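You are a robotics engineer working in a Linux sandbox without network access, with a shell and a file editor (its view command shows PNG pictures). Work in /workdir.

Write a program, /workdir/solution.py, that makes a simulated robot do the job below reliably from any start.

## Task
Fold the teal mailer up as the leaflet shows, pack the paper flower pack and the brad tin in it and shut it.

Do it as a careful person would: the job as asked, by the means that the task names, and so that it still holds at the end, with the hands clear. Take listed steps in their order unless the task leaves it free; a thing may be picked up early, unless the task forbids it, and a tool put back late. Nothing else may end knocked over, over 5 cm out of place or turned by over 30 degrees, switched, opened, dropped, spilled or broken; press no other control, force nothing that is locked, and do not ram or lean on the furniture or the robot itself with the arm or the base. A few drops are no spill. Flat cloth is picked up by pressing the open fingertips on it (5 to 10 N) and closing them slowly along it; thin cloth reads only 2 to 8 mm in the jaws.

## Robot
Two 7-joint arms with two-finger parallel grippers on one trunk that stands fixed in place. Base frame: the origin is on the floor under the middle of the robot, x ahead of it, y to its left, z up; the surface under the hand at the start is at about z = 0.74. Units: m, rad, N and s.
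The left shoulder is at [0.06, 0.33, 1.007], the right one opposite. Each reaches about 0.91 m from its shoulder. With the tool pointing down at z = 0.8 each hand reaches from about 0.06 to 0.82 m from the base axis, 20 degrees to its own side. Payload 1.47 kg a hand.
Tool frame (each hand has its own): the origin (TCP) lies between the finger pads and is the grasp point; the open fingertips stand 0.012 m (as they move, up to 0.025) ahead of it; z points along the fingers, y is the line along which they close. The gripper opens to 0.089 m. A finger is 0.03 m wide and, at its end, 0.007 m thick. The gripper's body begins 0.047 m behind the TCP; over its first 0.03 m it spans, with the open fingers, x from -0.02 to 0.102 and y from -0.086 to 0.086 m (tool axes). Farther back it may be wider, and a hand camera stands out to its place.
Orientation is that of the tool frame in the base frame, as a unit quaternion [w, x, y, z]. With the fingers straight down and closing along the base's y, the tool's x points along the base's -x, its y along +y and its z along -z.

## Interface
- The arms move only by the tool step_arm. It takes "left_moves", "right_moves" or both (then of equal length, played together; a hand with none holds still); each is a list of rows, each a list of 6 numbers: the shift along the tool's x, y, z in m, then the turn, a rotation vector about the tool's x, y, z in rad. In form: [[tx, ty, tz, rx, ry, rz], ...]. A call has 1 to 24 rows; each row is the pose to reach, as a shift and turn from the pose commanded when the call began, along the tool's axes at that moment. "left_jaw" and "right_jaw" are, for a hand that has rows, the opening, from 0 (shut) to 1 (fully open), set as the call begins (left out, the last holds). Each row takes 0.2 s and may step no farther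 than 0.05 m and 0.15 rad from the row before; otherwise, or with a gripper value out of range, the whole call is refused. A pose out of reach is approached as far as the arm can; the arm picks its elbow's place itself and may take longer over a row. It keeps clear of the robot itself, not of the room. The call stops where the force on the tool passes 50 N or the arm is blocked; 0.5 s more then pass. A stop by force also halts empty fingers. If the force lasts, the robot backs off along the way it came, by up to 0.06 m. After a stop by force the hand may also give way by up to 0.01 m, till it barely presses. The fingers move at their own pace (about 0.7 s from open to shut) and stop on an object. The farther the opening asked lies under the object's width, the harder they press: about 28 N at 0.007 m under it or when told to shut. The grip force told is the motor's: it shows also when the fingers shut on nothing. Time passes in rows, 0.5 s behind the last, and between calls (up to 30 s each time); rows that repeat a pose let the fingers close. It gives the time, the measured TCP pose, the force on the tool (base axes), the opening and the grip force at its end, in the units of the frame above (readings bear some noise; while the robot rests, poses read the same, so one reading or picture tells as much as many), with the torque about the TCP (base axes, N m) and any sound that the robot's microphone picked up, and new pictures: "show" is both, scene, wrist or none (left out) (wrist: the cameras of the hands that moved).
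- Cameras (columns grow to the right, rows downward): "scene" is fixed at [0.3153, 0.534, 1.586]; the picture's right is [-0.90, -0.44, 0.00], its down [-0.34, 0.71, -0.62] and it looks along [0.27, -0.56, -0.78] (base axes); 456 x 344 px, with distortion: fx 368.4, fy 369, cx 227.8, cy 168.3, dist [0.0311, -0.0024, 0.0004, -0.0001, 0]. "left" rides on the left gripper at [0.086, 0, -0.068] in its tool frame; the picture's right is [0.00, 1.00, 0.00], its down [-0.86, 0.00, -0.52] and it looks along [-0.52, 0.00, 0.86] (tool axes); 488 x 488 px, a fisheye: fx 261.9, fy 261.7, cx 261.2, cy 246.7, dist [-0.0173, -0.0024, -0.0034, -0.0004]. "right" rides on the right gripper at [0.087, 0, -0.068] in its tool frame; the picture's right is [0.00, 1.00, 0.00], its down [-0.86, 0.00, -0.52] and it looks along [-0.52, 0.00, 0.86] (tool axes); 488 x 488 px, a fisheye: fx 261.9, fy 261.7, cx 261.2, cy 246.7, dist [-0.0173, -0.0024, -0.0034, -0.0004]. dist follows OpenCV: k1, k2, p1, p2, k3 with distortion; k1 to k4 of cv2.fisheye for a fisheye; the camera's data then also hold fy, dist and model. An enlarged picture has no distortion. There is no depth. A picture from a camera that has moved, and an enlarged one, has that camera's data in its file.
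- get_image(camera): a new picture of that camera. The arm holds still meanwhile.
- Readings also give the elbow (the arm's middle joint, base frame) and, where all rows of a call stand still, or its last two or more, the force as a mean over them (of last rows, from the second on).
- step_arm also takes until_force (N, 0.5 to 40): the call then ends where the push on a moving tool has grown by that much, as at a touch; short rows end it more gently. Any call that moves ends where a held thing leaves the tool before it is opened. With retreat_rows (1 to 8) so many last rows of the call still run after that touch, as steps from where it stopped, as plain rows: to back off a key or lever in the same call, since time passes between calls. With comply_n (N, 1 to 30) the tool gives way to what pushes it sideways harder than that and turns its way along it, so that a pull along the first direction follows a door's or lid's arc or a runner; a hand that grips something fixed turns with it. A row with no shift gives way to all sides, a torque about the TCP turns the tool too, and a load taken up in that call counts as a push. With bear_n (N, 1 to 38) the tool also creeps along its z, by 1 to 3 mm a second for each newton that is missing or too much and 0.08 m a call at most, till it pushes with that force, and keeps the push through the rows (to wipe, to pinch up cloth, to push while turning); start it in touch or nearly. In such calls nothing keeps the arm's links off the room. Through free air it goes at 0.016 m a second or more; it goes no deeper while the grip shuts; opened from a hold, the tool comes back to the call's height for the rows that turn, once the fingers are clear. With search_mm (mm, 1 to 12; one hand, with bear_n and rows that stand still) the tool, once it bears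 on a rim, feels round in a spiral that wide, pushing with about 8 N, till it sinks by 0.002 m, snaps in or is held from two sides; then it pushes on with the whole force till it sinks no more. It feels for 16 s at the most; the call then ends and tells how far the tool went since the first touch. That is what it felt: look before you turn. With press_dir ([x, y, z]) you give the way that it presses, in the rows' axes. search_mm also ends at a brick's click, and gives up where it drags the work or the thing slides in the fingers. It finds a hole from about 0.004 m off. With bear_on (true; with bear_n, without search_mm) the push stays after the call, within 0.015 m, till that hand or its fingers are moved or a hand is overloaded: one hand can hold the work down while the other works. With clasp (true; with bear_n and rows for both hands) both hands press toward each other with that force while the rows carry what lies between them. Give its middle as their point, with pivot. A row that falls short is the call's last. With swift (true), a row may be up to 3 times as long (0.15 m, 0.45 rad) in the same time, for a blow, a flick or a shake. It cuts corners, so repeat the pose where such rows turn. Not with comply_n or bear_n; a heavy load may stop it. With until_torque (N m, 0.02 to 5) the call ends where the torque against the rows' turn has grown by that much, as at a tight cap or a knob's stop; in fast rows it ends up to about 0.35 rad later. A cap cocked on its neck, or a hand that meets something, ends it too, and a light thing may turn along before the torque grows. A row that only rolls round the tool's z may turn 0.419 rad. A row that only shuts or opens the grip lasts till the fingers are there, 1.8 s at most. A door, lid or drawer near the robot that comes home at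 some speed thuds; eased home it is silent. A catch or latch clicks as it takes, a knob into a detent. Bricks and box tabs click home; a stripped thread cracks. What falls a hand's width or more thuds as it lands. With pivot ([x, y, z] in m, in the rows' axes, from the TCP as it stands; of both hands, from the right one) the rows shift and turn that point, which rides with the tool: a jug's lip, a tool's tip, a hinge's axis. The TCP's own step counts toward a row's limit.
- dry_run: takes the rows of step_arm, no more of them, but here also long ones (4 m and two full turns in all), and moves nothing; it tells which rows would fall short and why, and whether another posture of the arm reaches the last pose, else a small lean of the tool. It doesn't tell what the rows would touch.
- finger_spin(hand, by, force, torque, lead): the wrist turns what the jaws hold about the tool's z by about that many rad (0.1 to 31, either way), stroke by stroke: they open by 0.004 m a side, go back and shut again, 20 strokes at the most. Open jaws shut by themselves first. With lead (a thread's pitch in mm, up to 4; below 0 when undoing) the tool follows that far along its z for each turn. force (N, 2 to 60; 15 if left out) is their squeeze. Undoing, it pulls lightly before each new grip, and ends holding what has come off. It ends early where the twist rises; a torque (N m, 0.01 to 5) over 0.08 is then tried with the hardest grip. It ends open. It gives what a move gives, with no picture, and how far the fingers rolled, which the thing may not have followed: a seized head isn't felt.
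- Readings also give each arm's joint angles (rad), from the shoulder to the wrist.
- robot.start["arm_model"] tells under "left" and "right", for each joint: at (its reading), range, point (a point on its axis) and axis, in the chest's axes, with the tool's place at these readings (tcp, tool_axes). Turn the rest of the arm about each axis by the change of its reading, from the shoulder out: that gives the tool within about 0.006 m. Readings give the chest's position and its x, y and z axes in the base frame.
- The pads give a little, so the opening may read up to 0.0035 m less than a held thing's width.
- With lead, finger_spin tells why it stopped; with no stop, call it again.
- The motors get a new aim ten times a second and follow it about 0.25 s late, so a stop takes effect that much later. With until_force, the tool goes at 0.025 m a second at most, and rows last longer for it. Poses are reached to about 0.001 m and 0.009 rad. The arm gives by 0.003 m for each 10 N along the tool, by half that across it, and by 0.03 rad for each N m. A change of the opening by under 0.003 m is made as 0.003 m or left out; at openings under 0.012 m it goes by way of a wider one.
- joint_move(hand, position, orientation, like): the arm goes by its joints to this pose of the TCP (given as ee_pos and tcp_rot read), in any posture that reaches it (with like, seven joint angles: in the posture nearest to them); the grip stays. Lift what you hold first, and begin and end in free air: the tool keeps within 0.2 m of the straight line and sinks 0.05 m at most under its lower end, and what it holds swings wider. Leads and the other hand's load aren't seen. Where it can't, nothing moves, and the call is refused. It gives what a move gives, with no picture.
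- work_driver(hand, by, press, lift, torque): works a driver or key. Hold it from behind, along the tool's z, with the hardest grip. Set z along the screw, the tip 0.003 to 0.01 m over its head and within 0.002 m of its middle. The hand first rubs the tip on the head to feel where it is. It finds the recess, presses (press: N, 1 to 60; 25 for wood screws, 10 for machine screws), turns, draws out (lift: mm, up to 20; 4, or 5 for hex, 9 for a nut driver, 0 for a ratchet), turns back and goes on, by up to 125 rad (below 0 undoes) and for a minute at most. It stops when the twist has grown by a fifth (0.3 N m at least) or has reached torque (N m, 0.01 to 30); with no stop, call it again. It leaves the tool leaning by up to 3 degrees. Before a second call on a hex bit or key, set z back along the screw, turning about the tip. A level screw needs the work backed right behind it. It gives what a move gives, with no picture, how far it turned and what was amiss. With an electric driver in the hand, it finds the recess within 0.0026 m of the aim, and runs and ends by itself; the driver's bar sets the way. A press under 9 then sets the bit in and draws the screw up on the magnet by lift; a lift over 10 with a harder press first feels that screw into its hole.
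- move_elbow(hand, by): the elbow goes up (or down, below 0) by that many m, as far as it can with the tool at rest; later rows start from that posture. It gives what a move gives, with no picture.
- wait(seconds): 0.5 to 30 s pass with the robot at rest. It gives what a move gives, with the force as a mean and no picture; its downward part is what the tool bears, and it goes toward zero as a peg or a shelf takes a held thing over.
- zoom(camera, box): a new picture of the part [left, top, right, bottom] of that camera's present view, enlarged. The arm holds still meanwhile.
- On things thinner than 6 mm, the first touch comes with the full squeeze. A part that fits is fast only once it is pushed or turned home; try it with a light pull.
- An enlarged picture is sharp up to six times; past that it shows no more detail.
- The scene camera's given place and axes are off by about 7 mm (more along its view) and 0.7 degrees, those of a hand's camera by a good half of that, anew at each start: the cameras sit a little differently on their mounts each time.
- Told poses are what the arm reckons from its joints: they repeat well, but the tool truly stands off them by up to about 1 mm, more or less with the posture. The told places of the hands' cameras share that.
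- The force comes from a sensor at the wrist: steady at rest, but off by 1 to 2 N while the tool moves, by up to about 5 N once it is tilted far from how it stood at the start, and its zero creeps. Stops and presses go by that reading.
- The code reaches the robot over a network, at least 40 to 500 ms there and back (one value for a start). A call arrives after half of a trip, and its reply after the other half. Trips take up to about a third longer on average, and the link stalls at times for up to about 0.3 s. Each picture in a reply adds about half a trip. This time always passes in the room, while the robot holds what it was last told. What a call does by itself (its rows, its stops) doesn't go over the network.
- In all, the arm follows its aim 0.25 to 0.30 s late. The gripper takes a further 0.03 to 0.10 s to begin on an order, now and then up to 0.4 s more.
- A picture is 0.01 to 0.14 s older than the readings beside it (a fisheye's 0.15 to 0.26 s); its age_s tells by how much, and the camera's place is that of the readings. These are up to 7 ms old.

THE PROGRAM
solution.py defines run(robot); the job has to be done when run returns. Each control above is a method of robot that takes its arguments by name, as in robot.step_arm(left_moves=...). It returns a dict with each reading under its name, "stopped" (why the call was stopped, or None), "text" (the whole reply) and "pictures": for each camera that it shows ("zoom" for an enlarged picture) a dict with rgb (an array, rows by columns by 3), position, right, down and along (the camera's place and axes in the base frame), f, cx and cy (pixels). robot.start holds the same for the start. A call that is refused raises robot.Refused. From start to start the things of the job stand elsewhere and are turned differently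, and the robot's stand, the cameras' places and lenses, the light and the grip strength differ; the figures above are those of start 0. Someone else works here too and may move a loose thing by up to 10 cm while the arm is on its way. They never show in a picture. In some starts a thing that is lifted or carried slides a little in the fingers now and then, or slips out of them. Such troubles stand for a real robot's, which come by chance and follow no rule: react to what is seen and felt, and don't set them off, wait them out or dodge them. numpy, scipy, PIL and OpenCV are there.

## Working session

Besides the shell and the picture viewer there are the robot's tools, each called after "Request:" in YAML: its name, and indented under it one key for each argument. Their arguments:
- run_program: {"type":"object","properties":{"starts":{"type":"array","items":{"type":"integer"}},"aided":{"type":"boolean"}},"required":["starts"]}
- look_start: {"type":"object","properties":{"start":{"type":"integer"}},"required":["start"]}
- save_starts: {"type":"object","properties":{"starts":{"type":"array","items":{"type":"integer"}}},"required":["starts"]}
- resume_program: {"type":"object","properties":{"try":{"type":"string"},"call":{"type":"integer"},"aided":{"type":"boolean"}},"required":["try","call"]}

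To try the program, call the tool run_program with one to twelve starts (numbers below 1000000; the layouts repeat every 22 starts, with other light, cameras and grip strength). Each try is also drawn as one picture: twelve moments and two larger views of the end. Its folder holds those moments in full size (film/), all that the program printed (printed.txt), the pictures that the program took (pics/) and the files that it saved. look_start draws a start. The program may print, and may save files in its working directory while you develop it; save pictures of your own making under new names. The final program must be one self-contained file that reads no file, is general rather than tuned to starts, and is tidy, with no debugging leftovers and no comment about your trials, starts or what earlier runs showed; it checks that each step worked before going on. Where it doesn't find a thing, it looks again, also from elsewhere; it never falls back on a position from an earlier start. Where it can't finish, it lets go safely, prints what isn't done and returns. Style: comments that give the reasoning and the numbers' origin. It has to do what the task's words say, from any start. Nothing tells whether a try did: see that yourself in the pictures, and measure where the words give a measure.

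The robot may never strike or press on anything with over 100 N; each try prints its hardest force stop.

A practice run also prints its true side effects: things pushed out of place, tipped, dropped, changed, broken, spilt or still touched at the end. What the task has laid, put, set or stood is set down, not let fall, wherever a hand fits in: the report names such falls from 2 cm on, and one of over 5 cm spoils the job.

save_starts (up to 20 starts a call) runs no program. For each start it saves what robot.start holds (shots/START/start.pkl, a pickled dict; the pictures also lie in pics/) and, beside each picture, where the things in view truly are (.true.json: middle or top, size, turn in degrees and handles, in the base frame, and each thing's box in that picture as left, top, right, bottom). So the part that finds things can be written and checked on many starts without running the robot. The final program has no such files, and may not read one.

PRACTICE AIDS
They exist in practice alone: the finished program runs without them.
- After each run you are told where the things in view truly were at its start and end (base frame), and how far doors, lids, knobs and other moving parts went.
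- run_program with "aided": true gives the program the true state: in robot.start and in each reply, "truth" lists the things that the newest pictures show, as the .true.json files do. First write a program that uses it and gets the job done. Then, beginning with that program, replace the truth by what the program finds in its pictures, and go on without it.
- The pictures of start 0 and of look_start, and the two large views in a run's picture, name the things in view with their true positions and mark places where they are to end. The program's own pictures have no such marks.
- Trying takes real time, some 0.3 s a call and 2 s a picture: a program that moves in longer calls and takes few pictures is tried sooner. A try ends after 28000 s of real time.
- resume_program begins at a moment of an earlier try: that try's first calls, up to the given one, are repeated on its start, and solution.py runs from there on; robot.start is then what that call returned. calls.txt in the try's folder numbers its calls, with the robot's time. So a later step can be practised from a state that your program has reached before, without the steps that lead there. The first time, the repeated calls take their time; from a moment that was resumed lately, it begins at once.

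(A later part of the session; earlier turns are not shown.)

```bash
cd /workdir; ls; wc -l w/s*.py w/dev.py; cat w/build.sh; cat w/s5_task.py
```

```text
__pycache__
pics
runs
shots
solution.py
start0
w
w_backup_060
  263 w/s1_core.py
  116 w/s2_mailer.py
  312 w/s3_vision.py
  201 w/s4_poses.py
  660 w/s5_task.py
   18 w/seeds.py
   17 w/summ.py
  124 w/dev.py
 1711 total
#!/bin/bash
# build.sh            -> final program ; build.sh dev [K=V ...] -> with logging ; RUN=dir FROM=step resumes
cd /workdir; cat w/s1_core.py w/s2_mailer.py w/s3_vision.py w/s4_poses.py w/s5_task.py > solution.py
if [ "$1" = dev ]; then cat w/dev.py >> solution.py; shift; for kv in "$@"; do echo "$kv" >> solution.py; done
if [ -n "$FROM" ]; then python3 - >> solution.py <<P
import glob,pickle,sys
b=open(glob.glob('/workdir/runs/${RUN}*')[0]+'/state_'+'$FROM'.replace(' ','_')+'.pkl','rb').read()
print('FROM =',repr('$FROM')); print('STATE =',repr(b)); print('resume at',pickle.loads(b)['n'],file=sys.stderr)
P
fi; fi
echo "$POST" >> solution.py; [ -z "$POST" ] && sed -i '$ d' solution.py
python3 -m py_compile solution.py


# ---------------------------------------------------------------------------------------------
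# The job
# ---------------------------------------------------------------------------------------------

TRIES = 4
TABLE_Z = 740               # as the task gives it
HAND_SWEEP = 155            # about an upright tool, hand and camera reach 140
BESIDE = 300                # from the mailer's middle: a hand can turn there, clear of the wing
WALLS = ("front wall", "back wall")
LID_PARTS = ("lid", "flap", "left wing", "right wing")


def ears(hand):
    return f"{hand} front ear", f"{hand} back ear"


def strip(hand):
    return f"{hand} outer wall", f"{hand} wall top", f"{hand} inner wall"


class Job:
    def __init__(self, robot):
        self.arms = Arms(robot)
        self.mounts = {hand: np.zeros(6) for hand in HANDS}
        self.shape = None
        self.edge = None
        self.wall_trim = 0      # by how much the wedge has turned out to overshoot
        # Side by side, each clear of the wings (|v| 74) and of the fingers that set the next down.
        self.things = [Thing("paper flower pack", 75, 46, pink, 0, 44),
                       Thing("brad tin", 49, 49, gold, 0.86, -18)]

    def steps(self):
        """In order: what is to be done, how, the joints that it moves and what shows it done."""
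        def within(least, most, *joints):
            return lambda: all(least < self.shape[joint] < most for joint in joints)

        # Till a side is locked, the lid's weight can tip the mailer over onto its back.
        loose = ("pitch",) + WALLS
        yield "front wall up", self.raise_front_wall, WALLS[:1], within(45, 110, "front wall")
        yield "back wall up", self.raise_back_wall, loose, within(50, 110, "back wall")
        for hand in HANDS:
            yield (f"{hand} ears in", lambda: self.fold_ears(hand), loose + ears(hand),
                   within(84, 125, *ears(hand)))
        for hand in HANDS[::-1]:
            yield (f"{hand} side wall locked", lambda: self.fold_side(hand), loose + strip(hand),
                   within(78, 102, *WALLS, strip(hand)[0]))
        for thing in self.things:
            yield f"{thing.name} packed", lambda: self.pack(thing), (), lambda: self.packed(thing)
        yield "flap creased", self.crease_flap, LID_PARTS, within(35, 110, "flap")
        yield "flap tucked in", self.tuck_flap, LID_PARTS, within(58, 125, "lid", "flap")
        yield "lid shut", self.shut_lid, LID_PARTS, within(82, 105, "lid", "flap")

    def run(self):
        self.survey()
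        for name, action, joints, done in self.steps():
            for _ in range(TRIES):
                try:
                    action()
                except Miss as miss:
                    print(f"{name}: {miss}")
                    self.let_go()
                self.look(joints)
                if done():
                    break
            else:
                raise Failure(name)

    # -- Moves in the mailer's frame --------------------------------------------------------

    def move(self, paths, **options):
        frame = frame_of(self.shape)
        self.arms.move({hand: [frame @ pose for pose in path] for hand, path in paths.items()},
                       **options)

    def travel(self, goals, posture, jaws):
        frame = frame_of(self.shape)
        self.arms.travel({hand: frame @ pose for hand, pose in goals.items()}, posture, jaws)

    def pinch(self, hand, pose, posture, jaws=30, standoff=60, thickness=CARD):
        """Slide open fingers over card, ready to stop if they meet its edge, and shut them."""
        self.travel({hand: backed(pose, standoff)}, posture, jaws)
        self.move({hand: [pose]}, until_force=8)
        self.arms.set_jaws({hand: 0})
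        self.check_gap(hand, thickness)

    def check_gap(self, hand, width, tolerance=1.7):
        if abs(self.arms.gap(hand) - width) > tolerance:
            raise Miss(f"the {hand} jaws hold {self.arms.gap(hand):.1f} mm instead of {width}")
        self.arms.holding.add(hand)

    def unpinch(self, hand, standoff=70):
        self.arms.set_jaws({hand: max(24, self.arms.gap(hand) + 14)}, dwell=1)
        self.arms.move({hand: [backed(self.arms.aim[hand], standoff)]}, step=20)

    def pin(self, hand, point, axes, posture, force):
        """Hold flat card down with the shut tip, till the hand is next moved."""
        self.travel({hand: tool(point + 40 * Z, axes)}, posture, 0)
        self.move({hand: [tool(point + 12 * Z, axes)]}, step=8)
        self.arms.touch(hand, frame_of(self.shape) @ tool(point - 6 * Z, axes))
        self.arms.move({hand: [self.arms.aim[hand]]}, dwell=4, bear_n=force, bear_on=True,
                       press_dir=(-self.arms.aim[hand][2, :3]).tolist())
        self.arms.resync(hand)

    def unpin(self, hand, way_out):
        self.lift_off(hand, 32)
        self.move({hand: way_out})

    def lift_off(self, hand, height=40):
        self.arms.move({hand: [shift(z=height) @ self.arms.aim[hand]]}, step=15)
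        self.arms.resync(hand)

    def let_go(self):
        """Set down what is carried, open each hand and draw it back along its fingers.  A hand
        that holds the mailer goes last, so that the other one can't drag it."""
        for hand in sorted(HANDS, key=lambda hand: hand in self.arms.holding):
            if self.arms.tcp(hand)[2, 3] < CROSSING + 60:
                try:
                    if hand in self.arms.holding and self.arms.gap(hand) > 42:
                        self.arms.touch(hand, shift(z=-100) @ self.arms.aim[hand])
                    self.unpinch(hand)
                except Miss as miss:
                    print(f"letting go: {miss}")

    # -- Looking ------------------------------------------------------------------------------

    def views(self, hands=HANDS):
        return [View(hand, self.arms.robot.get_image(camera=hand)["pictures"][hand],
                     self.mounts[hand]) for hand in hands]

    def views_from(self, goals, posture):
        """A picture bears its camera's place, so it also serves where the hand has stopped short."""
        try:
            self.arms.travel(goals, posture, WIDE_OPEN)
        except Miss as miss:
            print(f"on the way to look: {miss}")
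        return self.views(goals)

    def survey(self):
        """Find the blank and the table's edge.  The blank's known outline, seen from two
        directions, also shows how each camera sits on its mount."""
        for x, y in ((530, 180), (600, 200), (480, 140)):
            top = self.views_from({hand: survey_pose(hand, x, y) for hand in HANDS}, "down")
            self.shape = find_blank(top, TABLE_Z)
            if self.shape is None:
                continue
            sides = self.views_from({hand: viewpoint(hand) for hand in HANDS}, "side")
            self.mounts = {hand: np.zeros(6) for hand in HANDS}
            self.shape, match = fine_fit(top + sides, self.shape, (), self.mounts)
            self.edge = find_table_edge(top, self.shape)
            if match > 0.6 and self.edge is not None:
                for thing in self.things:
                    thing.place = thing.find(top, TABLE_Z, self.edge)
                return
        raise Failure("the flat mailer found")

    def look(self, joints):
        """With both hands free: the mailer's place and these of its joints."""
        places = [(510, 200, 930), (540, 260, 1010), (480, 160, 1060)]
        if abs(self.shape["y"]) > 100 and self.shape["back wall"] > 30:
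            del places[0]       # the upright lid is too near it
        for place in places:
            views = self.views_from({hand: viewpoint(hand, *place) for hand in HANDS}, "side")
            shape, match = fine_fit(views, rough_fit(views, self.shape, joints), joints)
            if match > 0.6:
                self.shape = shape
                return
        raise Failure("the mailer found again")

    def back_wall_error(self):
        """The strip's back edge passes between the wing and the ear's corner only while the back
        wall stands within about 2.5 degrees of 88."""
        self.shape, _ = fine_fit(self.views(), self.shape, WALLS[1:])
        return self.shape["back wall"] - 88

    # -- Where the work is done -------------------------------------------------------------

    def station(self, name):
        """Square to the robot on its middle line: with the front wall over the table's edge, near
        enough to reach across the lid, or far enough out for the hands to pass the trunk."""
        x = {"edge": self.edge + FLOOR_U + 16,
             "swing": 450,
             "fold": max(495, self.edge + 75)}[name]
        return {"x": x, "y": 0.0, "yaw": 0.0}

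    def way_to(self, place):
        """Shapes along the straight way from where the mailer is."""
        return [{**self.shape, **{name: (1 - k) * self.shape[name] + k * place[name]
                                  for name in PLACE}} for k in np.linspace(0, 1, 9)]

    def is_at(self, place, limits=(6, 20, 4)):
        return all(abs(self.shape[name] - place[name]) < limit for name, limit in zip(PLACE, limits))

    # -- The things ---------------------------------------------------------------------------

    def hand_for(self, thing):
        return "left" if thing.place[1] > self.shape["y"] else "right"

    def crowds(self, thing, shape):
        """Whether a hand that takes the thing could strike what stands up of the mailer."""
        points = outline_points(shape)
        points = points[points[:, 2] > TABLE_Z + 30, :2]
        return (np.linalg.norm(points - thing.place[:2], axis=1) < HAND_SWEEP).any()

    def spot_for(self, thing, shapes):
        """The nearest place where a thing is in reach and clear of the blank in all these shapes,
        of the wings, and of the hands, which roll the sides up to 50 beyond the mailer's middle."""
        side = SIDE[self.hand_for(thing)]
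        spots = np.array([thing.place[:2]] + [(x, side * y) for x in range(600, 700, 10)
                                               for y in range(BESIDE + 10, 500, 10)])
        margin = thing.length / 2 + 20
        clear = (spots[:, 0] > self.station("fold")["x"] + 50 + margin) & (side * spots[:, 1] > BESIDE)
        clear &= np.linalg.norm(spots - (60, side * 330), axis=1) < 640
        for shape in shapes:
            clear &= distance_to_blank(shape, spots) > margin
        if not clear.any():
            raise Failure(f"room found for the {thing.name}")
        return min(spots[clear], key=lambda spot: np.linalg.norm(spot - thing.place[:2]))

    def search(self, thing):
        """Look down on the table from one place after another."""
        for x, y in ((600, 330), (600, -330), (520, 450), (520, -450), (460, 170), (460, -170)):
            hand = "left" if y > 0 else "right"
            views = self.views_from({hand: rigid(facing(Z, X), (x, y, 1040))}, "far")
            thing.place = thing.find(views, TABLE_Z, self.edge)
            self.arms.park([hand])
            if thing.place is not None:
                return
        raise Failure(f"the {thing.name} found")

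    def pick(self, thing):
        """Hover over a thing till a picture finds it where the hand is, then take it."""
        hand = self.hand_for(thing)
        # Of the two ways round, the one that keeps the wrist's last joint off its limit.
        heading = SIDE[hand] * 60
        if thing.oblong:
            heading = SIDE[hand] * 120 + wrap(thing.place[2] - SIDE[hand] * 120, 180)
        place = vec(*thing.place[:2], heading)
        self.arms.travel({hand: thing_grip(*place, TABLE_Z + 110, thing.width)}, "down", WIDE_OPEN)
        for picture in range(TRIES):
            thing.place = thing.find(self.views([hand]), TABLE_Z, self.edge)
            if thing.place is None or self.crowds(thing, self.shape):
                raise Miss(f"the {thing.name} isn't where it was")
            change = thing.place - place
            change[2] = wrap(change[2], 180) * thing.oblong
            place += change
            self.arms.move({hand: [thing_grip(*place, TABLE_Z + 45, thing.width)]}, dwell=1)
            if picture > 0 and np.abs(change).max() < 3:
                break
        self.arms.move({hand: [thing_grip(*place, TABLE_Z, thing.width)]}, until_force=5,
                       jaws={hand: thing.width + 26})
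        self.arms.set_jaws({hand: thing.width - 8})
        self.check_gap(hand, thing.width, 3.5)
        thing.place = place
        return hand

    def carry_thing(self, hand, thing, place, lift):
        """Up to `lift` over the table, and across to a place."""
        self.arms.move({hand: [thing_grip(*between, TABLE_Z + lift, thing.width)
                               for between in np.linspace(thing.place, place, 6)]}, step=20)
        self.check_gap(hand, thing.width, 3.5)
        thing.place = place

    def set_down(self, hand, thing, z):
        """By touch, since the thing may have slid down in the fingers."""
        try:
            self.arms.move({hand: [thing_grip(*thing.place, z + 4, thing.width)]}, until_force=3)
            self.arms.touch(hand, thing_grip(*thing.place, z - 4, thing.width))
        except Miss:
            if self.arms.tcp(hand)[2, 3] > z + TIP + 20:
                raise
        self.arms.set_jaws({hand: thing.width + 5})

    def set_aside(self, thing, shapes):
        """Move a thing out of the way, if it is in it."""
        if thing.place is None:
            self.search(thing)
        if np.array_equal(self.spot_for(thing, shapes), thing.place[:2]):
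            return
        hand = self.pick(thing)
        self.carry_thing(hand, thing, vec(*self.spot_for(thing, shapes), SIDE[hand] * 60), 9)
        self.set_down(hand, thing, TABLE_Z)
        self.lift_off(hand)

    def make_room(self, thing):
        """One hand draws the mailer away while the other takes a thing from its side."""
        hand = self.hand_for(thing)
        holder = OTHER[hand]
        place = self.station("fold")
< truncated lines 322-406 >
...ags by the cage's play.
        goal = self.station("edge")
        goal["x"] += np.clip(goal["x"] - self.shape["x"], -3, 3)
        way = self.way_to(goal)

        def corners(end, clearance, heights):
            return {hand: corner_pose(hand, end * SIDE[hand], clearance, heights[hand])
                    for hand in HANDS}

        def level(z):
            return dict.fromkeys(HANDS, z)

        def strain(end):
            tips = {hand: (frame_of(self.shape) @ pose)[:2, 3]
                    for hand, pose in corners(end, 6, level(0)).items()}
            return max(np.linalg.norm(tip - (60, SIDE[hand] * 330))
                       + 1000 * (tip[0] < self.edge + 5) for hand, tip in tips.items())

        def go(clearance, heights, **options):
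            self.move({hand: [pose] for hand, pose in corners(end, clearance, heights).items()},
                      **options)

        end = min((1, -1), key=strain)
        self.travel(corners(end, 6, level(40)), "far", 0)
        go(6, level(7), until_force=5)
        # The arms stand off their told places by up to 1, so each feels for the table itself.
        heights = {}
        for hand, pose in corners(end, 6, level(-6)).items():
            self.arms.touch(hand, frame_of(self.shape) @ pose)
            heights[hand] = apply(self.arms.tcp(hand), TIP * Z)[2] - TABLE_Z - 0.3
            if heights[hand] > CARD / 2:
                raise Miss(f"the {hand} hand has come down on the card")
            self.lift_off(hand, 7)
        go(6, heights, step=4)
        # Squeezed, the card would slip under a tip: the cage has play till it has come to rest.
        go(2, heights, step=3)
        self.arms.move({hand: [frame_of(shape) @ pose for shape in way]
                        for hand, pose in corners(end, 2, heights).items()}, step=5)
        self.shape = way[-1]
        go(1, heights, step=1)
        go(3, level(30), step=10)
        self.look(())

    def raise_front_wall(self):
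        """The right hand pins the floor.  The left one scoops up the overhanging wall, pinches it
        and bends it as far as its flat ears allow."""
        for _ in range(TRIES):
            if not self.is_at(self.station("edge")):
                self.bring_to_edge()
        if not self.is_at(self.station("edge")):
            raise Miss("the blank isn't at the table's edge")
        pin_axes = tilted("right", 15, X)
        self.pin("right", vec(15, -45, CARD), pin_axes, "far", 22)
        below = shift(z=-8) @ scoop("left", 0, 50)
        self.travel({"left": shift(-25, 0, 70) @ below}, "fork", 50)
        self.move({"left": [shift(x=-25) @ below, below]}, until_force=6)
        self.move({"left": [scoop("left", fold, 50) for fold in sweep(0, 45, 5)]}, step=6)
        for gap in (36, 22, 10):
            self.move({"left": [scoop("left", 45, gap)]}, jaws={"left": gap}, dwell=1)
        self.move({"left": [scoop("left", 45, CARD)]}, jaws={"left": 0}, dwell=3)
        self.check_gap("left", CARD)
        self.move({"left": [wall_grip("left", fold, **FORK) for fold in sweep(45, 90, 7)]})
        # The arms give a little under the scoop's thrust; a new grip takes that strain out.
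        for gap in (13, 0):
            self.arms.set_jaws({"left": gap})
        self.check_gap("left", CARD)
        self.unpin("right", [tool(vec(15, -200, 120), pin_axes)])
        self.move({"left": [wall_grip("left", fold, **FORK)
                            for fold in np.r_[sweep(90, 125, 7), sweep(125, 90, 7)]]})
        self.release_front_wall("left", FORK, "swing")

    def grip_front_wall(self, hand, grip, posture):
        fold, pitch = self.shape["front wall"], self.shape["pitch"]
        self.pinch(hand, wall_grip(hand, fold, pitch=pitch, **grip), posture, 36, 80)
        self.move({hand: [wall_grip(hand, fold + k * (90 - fold), pitch=(1 - k) * pitch, **grip)
                          for k in np.linspace(0, 1, 8)]}, step=15)
        self.shape.update({"front wall": 90, "pitch": 0})

    def carry(self, hand, grip, place):
        self.shape.update(place)
        self.move({hand: [wall_grip(hand, 90, **grip)]}, step=10)

    def release_front_wall(self, hand, grip, station):
        """Ease the wall back to where it rests, so that it doesn't snap from the fingers."""
        self.carry(hand, grip, self.station(station))
        self.move({hand: [wall_grip(hand, fold, **grip) for fold in sweep(90, 70, 7)]})
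        self.unpinch(hand)
        self.shape["front wall"] = 68

    def recentre(self):
        """Bring the mailer back, if it has been moved after its walls were locked."""
        if not self.is_at(self.station("fold"), (15, 25, 8)):
            hand = "left" if self.shape["y"] > 0 else "right"
            self.grip_front_wall(hand, VISE, "vise")
            self.bring_back(hand)

    def bring_back(self, hand):
        self.carry(hand, VISE, self.station("fold"))
        self.unpinch(hand)
        self.look(())

    def raise_back_wall(self):
        """With the flap pinned, the floor is swung over onto the lid by its front wall, which
        unfolds meanwhile to spare the wrist.  Bent by 143, the back wall then rests at about 65.
        The swing needs the elbow far out, and the room has space for that on the left."""
        self.grip_front_wall("left", SWING, "swing")
        self.carry("left", SWING, self.station("swing"))
        pin_axes = tilted("right", 15, -Y)
        self.pin("right", vec(248, -35, CARD), pin_axes, "far", 12)

        def swing(first, last):
            self.move({"left": [wall_grip("left", 90 - 58 * pitch / 140, pitch=pitch, **SWING)
                                for pitch in sweep(first, last, 5)]}, step=15)

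        swing(0, 143)
        swing(143, 80)
        self.unpin("right", [tool(vec(*point), pin_axes)
                             for point in ((248, -200, 60), (100, -260, 150))])
        swing(80, 0)
        self.shape.update({"back wall": 65, "lid": 2})
        self.release_front_wall("left", SWING, "fold")

    # -- Ears and sides -----------------------------------------------------------------------

    def fold_ears(self, hand):
        """Each ear is swept almost onto its wall, from where it springs back to about 95."""
        holder = OTHER[hand]
        self.grip_front_wall(holder, VISE, "vise")
        self.carry(holder, VISE, self.station("fold"))
        self.travel({hand: ear_pose(hand, 95, 180, 60)}, "side", 0)
        for end, u, most in ((1, 95, 170), (-1, -75, 165)):
            self.move({hand: [ear_pose(hand, u, 170), ear_pose(hand, u, 122)]}, step=12)
            self.move({hand: [ear_push(hand, end, fold) for fold in sweep(-10, most, 9)]}, step=8)
            self.move({hand: [ear_push(hand, end, fold) for fold in sweep(most, 70, 12)]
                       + [ear_pose(hand, end * 25, 170, 45)]}, step=15)
        self.shape.update({"back wall": 62, **dict.fromkeys(ears(hand), 95)})
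        self.release_front_wall(holder, VISE, "fold")

    def square_walls(self, hand):
        """This hand rights the back wall and wedges both walls; the other one then leaves the
        front wall and pinches the far ears together, which holds the walls up."""
        holder = OTHER[hand]
        self.grip_front_wall(holder, VISE, "vise")
        self.carry(holder, VISE, self.station("fold"))
        lean = 90 - self.shape["back wall"]
        self.travel({hand: shift(x=-20) @ wedge_pose(hand, lean, 100)}, "down", 0)
        self.move({hand: [wedge_pose(hand, lean, 66)]}, until_force=6)
        last = 1.5 + self.wall_trim
        wedged = shift(z=-2) @ wedge_pose(hand, last, rock=4.5)
        self.move({hand: [wedge_pose(hand, angle) for angle in sweep(lean, last, 5)] + [wedged]},
                  step=3)
        self.unpinch(holder, 80)
        self.pinch(holder, side_grip(holder), "down", 40, 80)
        self.move({hand: [shift(z=32) @ wedged, shift(-20, 80 * SIDE[hand], 72) @ wedged]}, step=20)
        self.shape.update(dict.fromkeys(WALLS, 88))
        self.arms.travel({hand: viewpoint(hand)}, "side", WIDE_OPEN)
        error = self.back_wall_error()
        if abs(error) > 2.7:
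            self.wall_trim = np.clip(self.wall_trim + error, -4, 4)
            raise Miss(f"the back wall stands {error:.0f} degrees off")

    def fold_side(self, hand):
        holder = OTHER[hand]
        self.arms.heard = ""
        first = self.shape[strip(holder)[0]] < 78
        if first:
            self.square_walls(hand)
        else:
            self.recentre()
            self.pinch(holder, side_grip(holder), "down", 30, 80, TOP + CARD)

        def tipped(lift):
            """The holder tips the mailer about its own side, to make room under the strip."""
            return turn(X, SIDE[hand] * lift, (0, SIDE[holder] * FLOOR_V, 0)) @ side_grip(holder)

        under = shift(z=-14) @ strip_push(hand, 15, 0, 45, 62, 15)
        self.travel({hand: shift(0, SIDE[hand] * 50, 84) @ under}, "roll", ROLL_GAP)
        self.move({holder: [tipped(lift) for lift in (5, 10, 15)]})
        self.move({hand: [shift(y=SIDE[hand] * 45) @ under, under]}, step=12)
        shares = np.linspace(0, 1, 11)
        self.move({holder: [tipped(15 * (1 - k)) for k in shares],
                   hand: [shift(z=-14 * (1 - k)) @ strip_push(hand, 15 + 35 * k, 0, 45, 62, 15 * (1 - k))
                          for k in shares]})
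        self.shape[strip(hand)[0]] = 50
        if first and abs(self.back_wall_error()) > 4:
            raise Miss("the ears have slid in the jaws")

        # The outer wall comes up, then the inner wall goes over till the jaws straddle both.
        self.move({hand: [strip_push(hand, 50 + 40 * k, 0, 45, 62 - 17 * k) for k in shares]
                   + [strip_push(hand, 90, 45 * k, 45 - 9 * k, 45 - 7 * k) for k in shares]
                   + [strip_push(hand, 90, 45 + 45 * k, 36 - 9 * k, 38 - 8 * k) for k in shares]})
        self.move({hand: [roll_pose(hand, 90.2, z, tilt, ROLL_GAP, -1)
                          for z, tilt in ((44, 24), (34, 14), (24, 4), (8, 0))]}, step=3)
        self.shape.update(dict.fromkeys(strip(hand), 90))
        # Gripped this low, the tabs are squeezed across the floor to their slots.
        for gap in (26, 18, 10, 0):
            self.move({hand: [roll_pose(hand, 90, 8, 0, max(gap + 2, 9), -1)]},
                      jaws={hand: gap}, step=3, dwell=2)
        self.arms.set_jaws({hand: 24}, dwell=1)
        self.lift_off(hand, 70)
        # A press of about 17 N on the wall's top clicks them home.
        self.arms.set_jaws({hand: 0}, dwell=2)
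        for depth in (57, 54):
            self.move({hand: [roll_pose(hand, 82, z, 0, 0, 0) for z in (66, depth)]}, step=3)
            self.move({hand: [roll_pose(hand, 85, 90, 0, 0, 0)]}, step=10)
            if self.arms.heard.count("click") >= 2:
                break
        self.unpinch(holder, 80)

    # -- Lid ----------------------------------------------------------------------------------

    def crease_flap(self):
        """The left hand holds the lid by its wing.  Bent by 100, the flap rests at about 50."""
        self.recentre()
        lid = Lid(self.shape)
        self.pinch("left", lid.wing_grip("left", self.shape["left wing"], lid.lean), "wing")
        self.pinch("right", lid.flap_grip("right", self.shape["flap"]), "flap")
        folds = np.r_[sweep(self.shape["flap"], 100, 7), sweep(100, 52, 7)]
        self.move({"right": [lid.flap_grip("right", fold) for fold in folds]})
        self.unpinch("right")
        self.unpinch("left")
        self.shape["flap"] = 50

    def lower_lid(self, lid):
        """Both hands fold the wings in and lower the lid by them as far as the fingers fit."""
        for hand in HANDS:
            self.pinch(hand, lid.wing_grip(hand, self.shape[hand + " wing"], lid.lean), "wing")
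        self.move({hand: [lid.wing_grip(hand, (1 - k) * self.shape[hand + " wing"] + k * 92,
                                        (1 - k) * lid.lean) for k in np.linspace(0, 1, 16)]
                   + [lid.wing_grip(hand, 92, lean) for lean in sweep(0, 54, 5)]
                   + [lid.wing_grip(hand, 88, 54)] for hand in HANDS})
        self.shape.update({"lid": 53, "left wing": 88, "right wing": 88})

    def leave_wing(self, hand, lid):
        beside = shift(y=3 * SIDE[hand]) @ lid.wing_grip(hand, 88, 54)
        away = shift(y=47 * SIDE[hand]) @ backed(beside, 42)
        self.move({hand: [beside]}, jaws={hand: 22}, dwell=1)
        self.move({hand: [backed(beside, 42), away, shift(z=70) @ away]}, step=12)
        self.arms.resync(hand)

    def tuck_flap(self):
        """Let go now, the lid would spring up again and the flap's 4 N would push the mailer away.
        So the right hand braces both before the left one leaves its wing for the flap."""
        lid = Lid(self.shape)
        wings_out = lid.lean < 35
        if wings_out:
            self.lower_lid(lid)
            self.leave_wing("right", lid)
        braced = lid.brace("right", 56)
        self.travel({"right": shift(25, 0, 40) @ braced}, "side", lid.BRACE_GAP)
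        self.move({"right": [shift(5, 0, 12) @ braced, braced]}, step=6)
        # Lean of the lid, and lean, fold and reach for the tip on the flap.  The tip keeps
        # sliding toward the hinge, for then its friction holds the lid up against the brace.
        # The flap passes over the front wall at a lean of 56 and is inside it from 60 on.
        stages = ((56, 53, 50, 51), (56, 53, 66, 48), (56, 53, 82, 46), (56, 53, 98, 44),
                  (56, 53, 113, 42), (61, 59, 112, 41), (67, 65, 109, 33), (73, 71, 104, 24))
        ready = lid.flap_push("left", *stages[0][1:], clearance=30)
        if wings_out:
            self.leave_wing("left", lid)
            self.move({"left": [ready]}, jaws={"left": 0})
        else:
            self.travel({"left": ready}, "wing", 0)
        self.move({"left": [lid.flap_push("left", *stage[1:]) for stage in stages],
                   "right": [lid.brace("right", stage[0]) for stage in stages]}, step=5)
        clear = lid.flap_push("left", *stages[-1][1:], clearance=30)
        self.move({"left": [clear, shift(0, 120, 60) @ clear]}, step=20)
        self.move({"right": [shift(12, 0, 40) @ lid.brace("right", stages[-1][0])]}, step=8)
        self.shape.update({"lid": 66, "flap": 105})

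    def shut_lid(self):
        """Pressed 3 below its place, which is about 10 N, the lid lies on the walls."""
        lid = Lid(self.shape)
        self.travel({"right": shift(z=25) @ lid.press("right", lid.lean)}, "far", 0)
        self.move({"right": [lid.press("right", lean) for lean in sweep(lid.lean, 90, 6)]
                   + [shift(z=-3) @ lid.press("right", 90)]}, step=3)
        self.lift_off("right", 60)
        self.shape.update({"lid": 180 - self.shape["back wall"], "flap": 90})


def run(robot):
    job = Job(robot)
    try:
        job.run()
    except (Failure, Miss) as trouble:
        job.let_go()
        print(f"Not done: {trouble}, and what comes after it.")
```

```bash
cd /workdir; sed -n 255,352p w/s5_task.py
```

```text
        thing.place = place
        return hand

    def carry_thing(self, hand, thing, place, lift):
        """Up to `lift` over the table, and across to a place."""
        self.arms.move({hand: [thing_grip(*between, TABLE_Z + lift, thing.width)
                               for between in np.linspace(thing.place, place, 6)]}, step=20)
        self.check_gap(hand, thing.width, 3.5)
        thing.place = place

    def set_down(self, hand, thing, z):
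        """By touch, since the thing may have slid down in the fingers."""
        try:
            self.arms.move({hand: [thing_grip(*thing.place, z + 4, thing.width)]}, until_force=3)
            self.arms.touch(hand, thing_grip(*thing.place, z - 4, thing.width))
        except Miss:
            if self.arms.tcp(hand)[2, 3] > z + TIP + 20:
                raise
        self.arms.set_jaws({hand: thing.width + 5})

    def set_aside(self, thing, shapes):
        """Move a thing out of the way, if it is in it."""
        if thing.place is None:
            self.search(thing)
        if np.array_equal(self.spot_for(thing, shapes), thing.place[:2]):
            return
        hand = self.pick(thing)
        self.carry_thing(hand, thing, vec(*self.spot_for(thing, shapes), SIDE[hand] * 60), 9)
        self.set_down(hand, thing, TABLE_Z)
        self.lift_off(hand)

    def make_room(self, thing):
        """One hand draws the mailer away while the other takes a thing from its side."""
        hand = self.hand_for(thing)
        holder = OTHER[hand]
        place = self.station("fold")
        while self.crowds(thing, {**self.shape, **place, "y": place["y"] + 15 * SIDE[hand]}):
            place["y"] -= 10 * SIDE[hand]
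        self.grip_front_wall(holder, VISE, "vise")
        self.carry(holder, VISE, place)
        self.set_aside(thing, ())
        self.arms.park([hand])
        self.bring_back(holder)

    def in_tray(self, u, v, heading=0):
        return vec(*apply(frame_of(self.shape), (u, v, 0))[:2], self.shape["yaw"] + heading)

    def place_in_tray(self, thing):
        """A thing's u and v, or None if it is not known to be in the mailer."""
        if thing.place is not None:
            u, v, _ = apply(np.linalg.inv(frame_of(self.shape)), (*thing.place[:2], 0))
            if abs(u) < FLOOR_U and abs(v) < FLOOR_V:
                return u, v
        return None

    def pack(self, thing):
        if thing.place is None:
            self.search(thing)
        inside = self.place_in_tray(thing) is not None
        if not inside and self.crowds(thing, self.shape):
            self.make_room(thing)
        hand = self.hand_for(thing)
        if inside:
            self.travel({hand: thing_grip(2, 0, 0, WALL + 20, 0)}, "down", 0)
        else:
            self.recentre()
            self.put_in(self.pick(thing), thing)
        if not self.in_slot(thing):
            self.push_to_slot(hand, thing)

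    def put_in(self, hand, thing):
        """The thing stays low as long as it can, where a slip does no harm, and goes round the
        wing.  The finger links are too wide to take it farther than 18 from the middle."""
        side = SIDE[hand]
        beside = self.in_tray(0, side * BESIDE, side * 20)
        self.carry_thing(hand, thing, beside, 9)
        self.carry_thing(hand, thing, self.in_tray(2, side * 150, side * 10), 9)
        self.carry_thing(hand, thing, self.in_tray(2, np.clip(thing.slot, -18, 18)), WALL + 12)
        try:
            self.set_down(hand, thing, TABLE_Z + CARD)
        except Miss:
            # It has met a wall, from where it would fall.
            self.carry_thing(hand, thing, beside, WALL + 12)
            self.set_down(hand, thing, TABLE_Z)
            raise
        self.lift_off(hand, WALL + 15)

    def push_to_slot(self, hand, thing):
        u, v = self.place_in_tray(thing)
        way = np.sign(thing.slot)

        def behind(centre, z):
            """At the height of the thing's top, each of the shut fingers is 13 thick."""
            return thing_grip(u, centre - way * (thing.width / 2 + 13), 0, z, 0)

        self.move({hand: [behind(v - 7 * way, WALL + 20)]}, jaws={hand: 0}, dwell=2)
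        self.move({hand: [behind(v - 7 * way, CARD), behind(thing.slot, CARD)]}, until_force=6)
        self.move({hand: [behind(thing.slot - 4 * way, z) for z in (CARD, WALL + 20)]}, step=20)
```

```bash
cd /workdir; cat w/s1_core.py w/s2_mailer.py
```

```text
"""Fold the teal mailer, pack the paper flower pack and the brad tin in it and shut it.

The job follows the leaflet: front and back wall up, ears in, side walls up and over till
their tabs click, things in, wings and flap in, lid down.  Folded card springs back to about
0.55 of the angle that it was bent by, so every crease is either bent well past its place or
held there by one hand till the other has locked it.

Every step starts from a look with both wrist cameras, to which a hinged model of the mailer
is fitted, and ends with another look that tells whether the step has to be done again.

Lengths are in mm, angles in degrees, forces in N; a pose is a 4 x 4 matrix.
"""
import re

import cv2
import numpy as np
from scipy.spatial.transform import Rotation

HANDS = ("left", "right")
SIDE = {"left": 1, "right": -1}
OTHER = {"left": "right", "right": "left"}


class Miss(Exception):
    """A move or a check went wrong; the step may be begun again."""


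class Failure(Exception):
    """A step can't be done."""


# ---------------------------------------------------------------------------------------------
# Geometry
# ---------------------------------------------------------------------------------------------

X, Y, Z = np.eye(3)


def sin(degrees):
    return np.sin(np.radians(degrees))


def cos(degrees):
    return np.cos(np.radians(degrees))


def vec(*values):
    return np.array(values, float)


def unit(vectors):
    return vectors / np.linalg.norm(vectors, axis=-1, keepdims=True)


def wrap(degrees, period=360):
    return (degrees + period / 2) % period - period / 2


def rigid(axes, origin):
    pose = np.eye(4)
    pose[:3, :3], pose[:3, 3] = axes, origin
    return pose


def shift(x=0.0, y=0.0, z=0.0):
    return rigid(np.eye(3), (x, y, z))


def turn(axis, degrees, about=(0, 0, 0)):
    """The turn about a unit axis through a point."""
    axes = cv2.Rodrigues(np.radians(degrees) * np.asarray(axis, float))[0]
    return rigid(axes, about - axes @ about)


def apply(pose, points):
    return np.asarray(points) @ pose[:3, :3].T + pose[:3, 3]


def difference(start, end):
    """Shift and rotation vector (rad) from one pose to another, along the first one's axes."""
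    step = np.linalg.inv(start) @ end
    return step[:3, 3], Rotation.from_matrix(step[:3, :3]).as_rotvec()


def moved(pose, offset, rotvec):
    """The inverse of difference."""
    return pose @ rigid(cv2.Rodrigues(np.asarray(rotvec, float))[0], offset)


def sweep(first, last, most):
    """Evenly spaced values from first to last, no more than `most` apart."""
    return np.linspace(first, last, int(np.ceil(abs(last - first) / most)) + 1)


# ---------------------------------------------------------------------------------------------
# Arms
# ---------------------------------------------------------------------------------------------

WIDE_OPEN = 88.8        # the gap that fully open jaws read
ROW_SHIFT = 45          # a row may take 50 mm ...
ROW_TURN = 0.13         # ... and 0.15 rad
ROWS_PER_CALL = 24

# A joint move swings the tool about, so it is made only here, well beside and above the mailer.
PARKING = {hand: vec(430, SIDE[hand] * 280, 1030) for hand in HANDS}
CROSSING = 910          # the height at which a hand clears all but the upright lid
HOP = 0.5               # rad a joint move; so the tool never sinks by the 50 that forces a detour

# Joint angles at the parking place from which the rows of each kind of work stay inside the
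# joint ranges, found with the arm model.  The arms are mirror images, so one set serves both.
POSTURES = {
    "side": [-0.26, -0.19, -0.12, 2.27, 0.85, 1.55, -2.18],
    "down": [0.29, -0.36, -0.13, 2.22, -0.05, 1.28, -1.72],
    "far": [0.17, -0.36, -0.03, 2.22, -0.01, 1.28, 0.2],
    "fork": [0.66, -0.98, -0.48, 2.83, -1.04, 0.64, -0.67],
    "swing": [1.02, -1.03, -1.24, 2.5, 0.25, 0.96, -2.01],
    "vise": [-0.06, -0.15, -0.12, 2.07, -2.66, -0.96, -2.05],
    "roll": [-0.21, 0.02, -0.12, 2.01, -2.43, -1.19, -0.55],
    "wing": [-0.88, -0.41, 0.63, 2.2, 0.64, 1.49, -2.0],
    "flap": [-0.3, -0.1, -0.14, 2.26, 0.94, 1.67, 0.89],
}


def above(pose):
    return shift(z=max(0, CROSSING - pose[2, 3])) @ pose


class Arms:
    """Moves the tools along paths of poses in the base frame."""

    def __init__(self, robot):
        self.robot = robot
        self.reading = robot.start
        self.aim = {hand: self.tcp(hand) for hand in HANDS}
        self.holding = set()        # the hands that have a checked grip on something
        self.heard = ""

    def tcp(self, hand):
        w, x, y, z = self.reading[hand + "_tcp_rot"]
        return rigid(Rotation.from_quat([x, y, z, w]).as_matrix(),
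                     1000 * np.array(self.reading[hand + "_ee_pos"]))

    def gap(self, hand):
        return 1000 * self.reading[hand + "_finger_gap"]

    def resync(self, hand, always=False):
        """Rows count from the pose last commanded, which the robot changes after stops and
        presses.  Where the tool bears no load, the measured pose is that pose, give or take
        the 1 mm and 0.009 rad to which poses are reached."""
        offset, rotvec = difference(self.aim[hand], self.tcp(hand))
        if always or np.linalg.norm(offset) > 2 or np.linalg.norm(rotvec) > 0.018:
            self.aim[hand] = self.tcp(hand)

    def move(self, paths, step=ROW_SHIFT, jaws=None, dwell=0, **options):
        """Run the hands through their paths in lockstep, at most `step` per row, and rest for
        `dwell` rows.  `jaws` are gaps.  Raises Miss where a call stops or falls short."""
        rows = self._rows(paths, step, dwell)
        for hand, gap in (jaws or {}).items():
            options[hand + "_jaw"] = float(min(1.0, gap / WIDE_OPEN))
            self.holding.discard(hand)
        first = 0
        while first < len(next(iter(rows.values()))):
            for hand, poses in rows.items():
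                part = poses[first:first + ROWS_PER_CALL]
                steps = [difference(self.aim[hand], pose) for pose in part]
                options[hand + "_moves"] = [np.r_[s / 1000, r].tolist() for s, r in steps]
                self.aim[hand] = part[-1]
            try:
                self._call(self.robot.step_arm, list(rows), **options)
                first += ROWS_PER_CALL
            except Miss as miss:
                # The robot also stops when card that only lay between the pads snaps away.
                snap = re.search(r"row (\d+) \((\w+) hand\): the held thing left", str(miss))
                if not snap or snap[2] in self.holding:
                    raise
                first += max(1, int(snap[1]) - 1)

    def _rows(self, paths, step, dwell):
        rows = {hand: [self.aim[hand]] for hand in paths}
        for index in range(max(len(path) for path in paths.values())):
            legs = {hand: difference(rows[hand][-1], path[min(index, len(path) - 1)])
                    for hand, path in paths.items()}
            count = max(max(np.linalg.norm(s) / step, np.linalg.norm(r) / ROW_TURN, 1)
                        for s, r in legs.values())
            count = int(np.ceil(count - 1e-6))
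            for hand, (s, r) in legs.items():
                start = rows[hand][-1]
                rows[hand] += [moved(start, s * k / count, r * k / count)
                               for k in range(1, count + 1)]
        return {hand: poses[1:] + poses[-1:] * dwell for hand, poses in rows.items()}

    def _call(self, control, hands, **arguments):
        try:
            self.reading = control(**arguments)
            lines = self.reading["text"].splitlines()
            self.heard += " ".join(line for line in lines if line.startswith("heard"))
            trouble = self.reading["stopped"] or " ".join(
                line for line in lines if "out of reach" in line)
        except self.robot.Refused as refusal:
            trouble = f"refused: {refusal}"
        if trouble:
            for hand in hands:
                self.resync(hand, always=True)
            raise Miss(trouble)

    def touch(self, hand, pose):
        """Creep toward a pose till the tool meets something."""
        try:
            self.move({hand: [pose]}, step=2, until_force=3)
        except Miss:
            if self.reading["stopped"]:
                return
            raise
        raise Miss(f"the {hand} hand touched nothing")

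    def set_jaws(self, jaws, dwell=3):
        self.move({hand: [self.aim[hand]] for hand in jaws}, jaws=jaws, dwell=dwell)

    def park(self, hands):
        """Lift free hands clear of the work and take them aside."""
        for hand in hands:
            self.resync(hand)
        try:
            self.move({hand: [above(self.aim[hand]), rigid(self.aim[hand][:3, :3], PARKING[hand])]
                       for hand in hands})
        except Miss:
            # Falling short on a joint limit does no harm here, for joint moves make it up.
            if self.reading["stopped"]:
                raise

    def travel(self, goals, posture, jaws):
        """Bring free hands to their goals by way of the parking place and a posture."""
        self.park(goals)
        for hand in goals:
            self._change_posture(hand, np.array(POSTURES[posture]))
        self.move({hand: [above(goal), goal] for hand, goal in goals.items()},
                  jaws=dict.fromkeys(goals, jaws), dwell=1)
        for hand in goals:
            self.resync(hand)

    def _change_posture(self, hand, goal):
        """A long joint move may take any detour, so this one goes straight, in short hops.
        Only where the straight way would dip the tool is the way left to the robot."""
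        start = np.array(self.reading[hand + "_joint angles"])
        shares = sweep(0, 1, HOP / max(HOP, np.abs(goal - start)[:6].max()))[1:]
        way = start + shares[:, None] * (goal - start)
        if min(self._tool_at(hand, angles)[2, 3] for angles in way) < CROSSING + 15:
            way = [goal]
        for angles in way:
            pose = self._tool_at(hand, angles)
            x, y, z, w = Rotation.from_matrix(pose[:3, :3]).as_quat().tolist()
            self.aim[hand] = pose
            self._call(self.robot.joint_move, [hand], hand=hand, like=angles.tolist(),
                       position=(pose[:3, 3] / 1000).tolist(), orientation=[w, x, y, z])
        self.resync(hand)

    def _tool_at(self, hand, angles):
        model = self.robot.start["arm_model"][hand]
        pose = rigid(np.transpose(self.reading["chest axes"]),
                     1000 * np.array(self.reading["chest position"]))
        for angle, at, axis, point in zip(angles, model["at"], model["axis"], model["point"]):
            pose = pose @ turn(unit(vec(*axis)), np.degrees(angle - at), 1000 * vec(*point))
        return pose @ rigid(np.transpose(model["tool_axes"]), 1000 * vec(*model["tcp"]))


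# ---------------------------------------------------------------------------------------------
# The mailer
#
# Its frame stands on the table under the middle of its floor: u (x) points toward the lid and
# v (y) to the left.  The outline is measured from enlarged pictures of the flat blank.
# A "shape" is a dict of the frame's place (x, y, z, yaw), the pitch of the floor about the back
# hinge and the angle by which each panel is folded up from its parent.
# ---------------------------------------------------------------------------------------------

CARD = 2.8                  # thickness; the hinges lie halfway through it
FLOOR_U, FLOOR_V = 53.5, 88.3
WALL = 61                   # height of the walls, from hinge to hinge or edge
WALL_V = 85                 # half the length of the front and back wall
EAR_V = 135                 # outer edge of the flat ears
STRIP_U = 55                # half the width of the strips that make the side walls
TOP = 6.7                   # between outer and inner side wall
LID, LID_V = 104, 77
LID_U = FLOOR_U + WALL      # hinge of the flat lid
FLAP_U = LID_U + LID


class Panel:
    """A rigid piece of card.  `outline` is where it lies in the flat blank, and begins with the
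    two ends of its hinge; `folds` numbers the sides that are hinges rather than cut edges."""

    def __init__(self, name, parent, outline, folds):
        self.name, self.parent = name, parent
        corners = np.c_[np.array(outline, float), np.full(len(outline), CARD / 2)]
        sense = np.sign(np.cross(corners, np.roll(corners, -1, 0))[:, 2].sum())
        self.pivot = corners[0]
        self.axis = sense * unit(corners[1] - corners[0])
        points, tangents, cut, border = [], [], [], []
        for side, (a, b) in enumerate(zip(corners, np.roll(corners, -1, 0))):
            count = int(np.ceil(np.linalg.norm(b - a) / 6))
            points += [a + (b - a) * (k + 0.5) / count for k in range(count)]
            border += [a + (b - a) * k / count for k in range(0, count, 4)]
            tangents += [sense * unit(b - a)] * count
            cut += [side not in folds] * count
        self.points, self.tangents = np.array(points), np.array(tangents)
        self.cut, self.border = np.array(cut), np.array(border)
        self.corner = corners[:, :2].min(0) - 2
        self.raster = np.zeros(np.int32(np.ptp(corners[:, :2], axis=0)[::-1] + 5), np.uint8)
        cv2.fillPoly(self.raster, [np.int32(np.round(corners[:, :2] - self.corner))], 1)

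    def covers(self, points):
        """Which of these points of the flat blank's plane lie on the panel."""
        cells = np.clip(np.round(points[:, :2] - self.corner), 0, vec(*self.raster.shape)[::-1] - 1)
        return self.raster[cells[:, 1].astype(int), cells[:, 0].astype(int)] > 0


def build_panels():
    def both_sides(half):
        """An outline from its left half, which begins at the hinge."""
        return [(half[0][0], -half[0][1])] + half + [(u, -v) for u, v in half[:0:-1]]

    front_edge = -FLOOR_U - WALL
    notch = [(front_edge + 11 * sin(a), 11 * cos(a)) for a in (0, 35, 70)]
    flap_corner = [(249.5 + 25 * sin(a), 48 + 25 * cos(a)) for a in (0, 22, 45, 68, 90)]
    panels = [
        Panel("floor", None, both_sides([(FLOOR_U, FLOOR_V), (-FLOOR_U, FLOOR_V)]), range(4)),
        Panel("front wall", "floor",
              both_sides([(-FLOOR_U, WALL_V), (front_edge, WALL_V)] + notch), (0, 1, 9)),
        Panel("back wall", "floor", both_sides([(FLOOR_U, WALL_V), (LID_U, WALL_V)]), range(4)),
        Panel("lid", "back wall", both_sides([(LID_U, LID_V), (FLAP_U, LID_V)]), range(4)),
        Panel("flap", "lid", both_sides([(FLAP_U, 73)] + flap_corner), (0,)),
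    ]
    ear = [(57, WALL_V), (112, WALL_V), (110, 111), (96, EAR_V), (61, EAR_V), (57, EAR_V - 4)]
    wing = [(LID_U + along, LID_V + out) for along, out in
            ((97, 0), (2, 0), (3, 7), (7, 15), (13, 24), (21, 33), (33, 43), (47, 53), (79, 53))]
    outer, inner = FLOOR_V + WALL, FLOOR_V + WALL + TOP

    def band(v0, u0, v1, u1):
        return [(-u0, v0), (u0, v0), (u1, v1), (-u1, v1)]

    for hand in HANDS:
        for name, parent, outline, folds in (
                ("front ear", "front wall", [(-u, v) for u, v in ear], (0,)),
                ("back ear", "back wall", ear, (0,)),
                ("wing", "lid", wing, (0,)),
                ("outer wall", "floor", band(FLOOR_V, STRIP_U, outer, STRIP_U), (0, 2)),
                ("wall top", f"{hand} outer wall", band(outer, STRIP_U, inner, STRIP_U), (0, 2)),
                ("inner wall", f"{hand} wall top", band(inner, 51, 216, 48), (0,))):
            panels.append(Panel(f"{hand} {name}", parent,
                                [(u, SIDE[hand] * v) for u, v in outline], folds))
    return panels


PANELS = build_panels()
PLACE = ("x", "y", "yaw")


def flat_shape(x, y, z, yaw):
    return {"x": x, "y": y, "z": z, "yaw": yaw, "pitch": 0.0,
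            **{panel.name: 0.0 for panel in PANELS[1:]}}


def frame_of(shape):
    return shift(shape["x"], shape["y"], shape["z"]) @ turn(Z, shape["yaw"])


def panel_poses(shape):
    """For each panel, what takes it from the flat blank to the base frame."""
    poses = {"floor": frame_of(shape) @ turn(Y, shape["pitch"], (FLOOR_U, 0, CARD / 2))}
    for panel in PANELS[1:]:
        poses[panel.name] = poses[panel.parent] @ turn(panel.axis, shape[panel.name], panel.pivot)
    return poses


def distance_to_blank(shape, points):
    """How far points (x, y) are from the flat blank's outline; zero on the blank."""
    local = apply(np.linalg.inv(frame_of(shape)), np.c_[points, np.zeros(len(points))])[:, :2]
    outline = np.vstack([panel.points[:, :2] for panel in PANELS])
    distance = np.linalg.norm(local[:, None] - outline, axis=2).min(1)
    return np.where(np.any([panel.covers(local) for panel in PANELS], 0), 0, distance)
```

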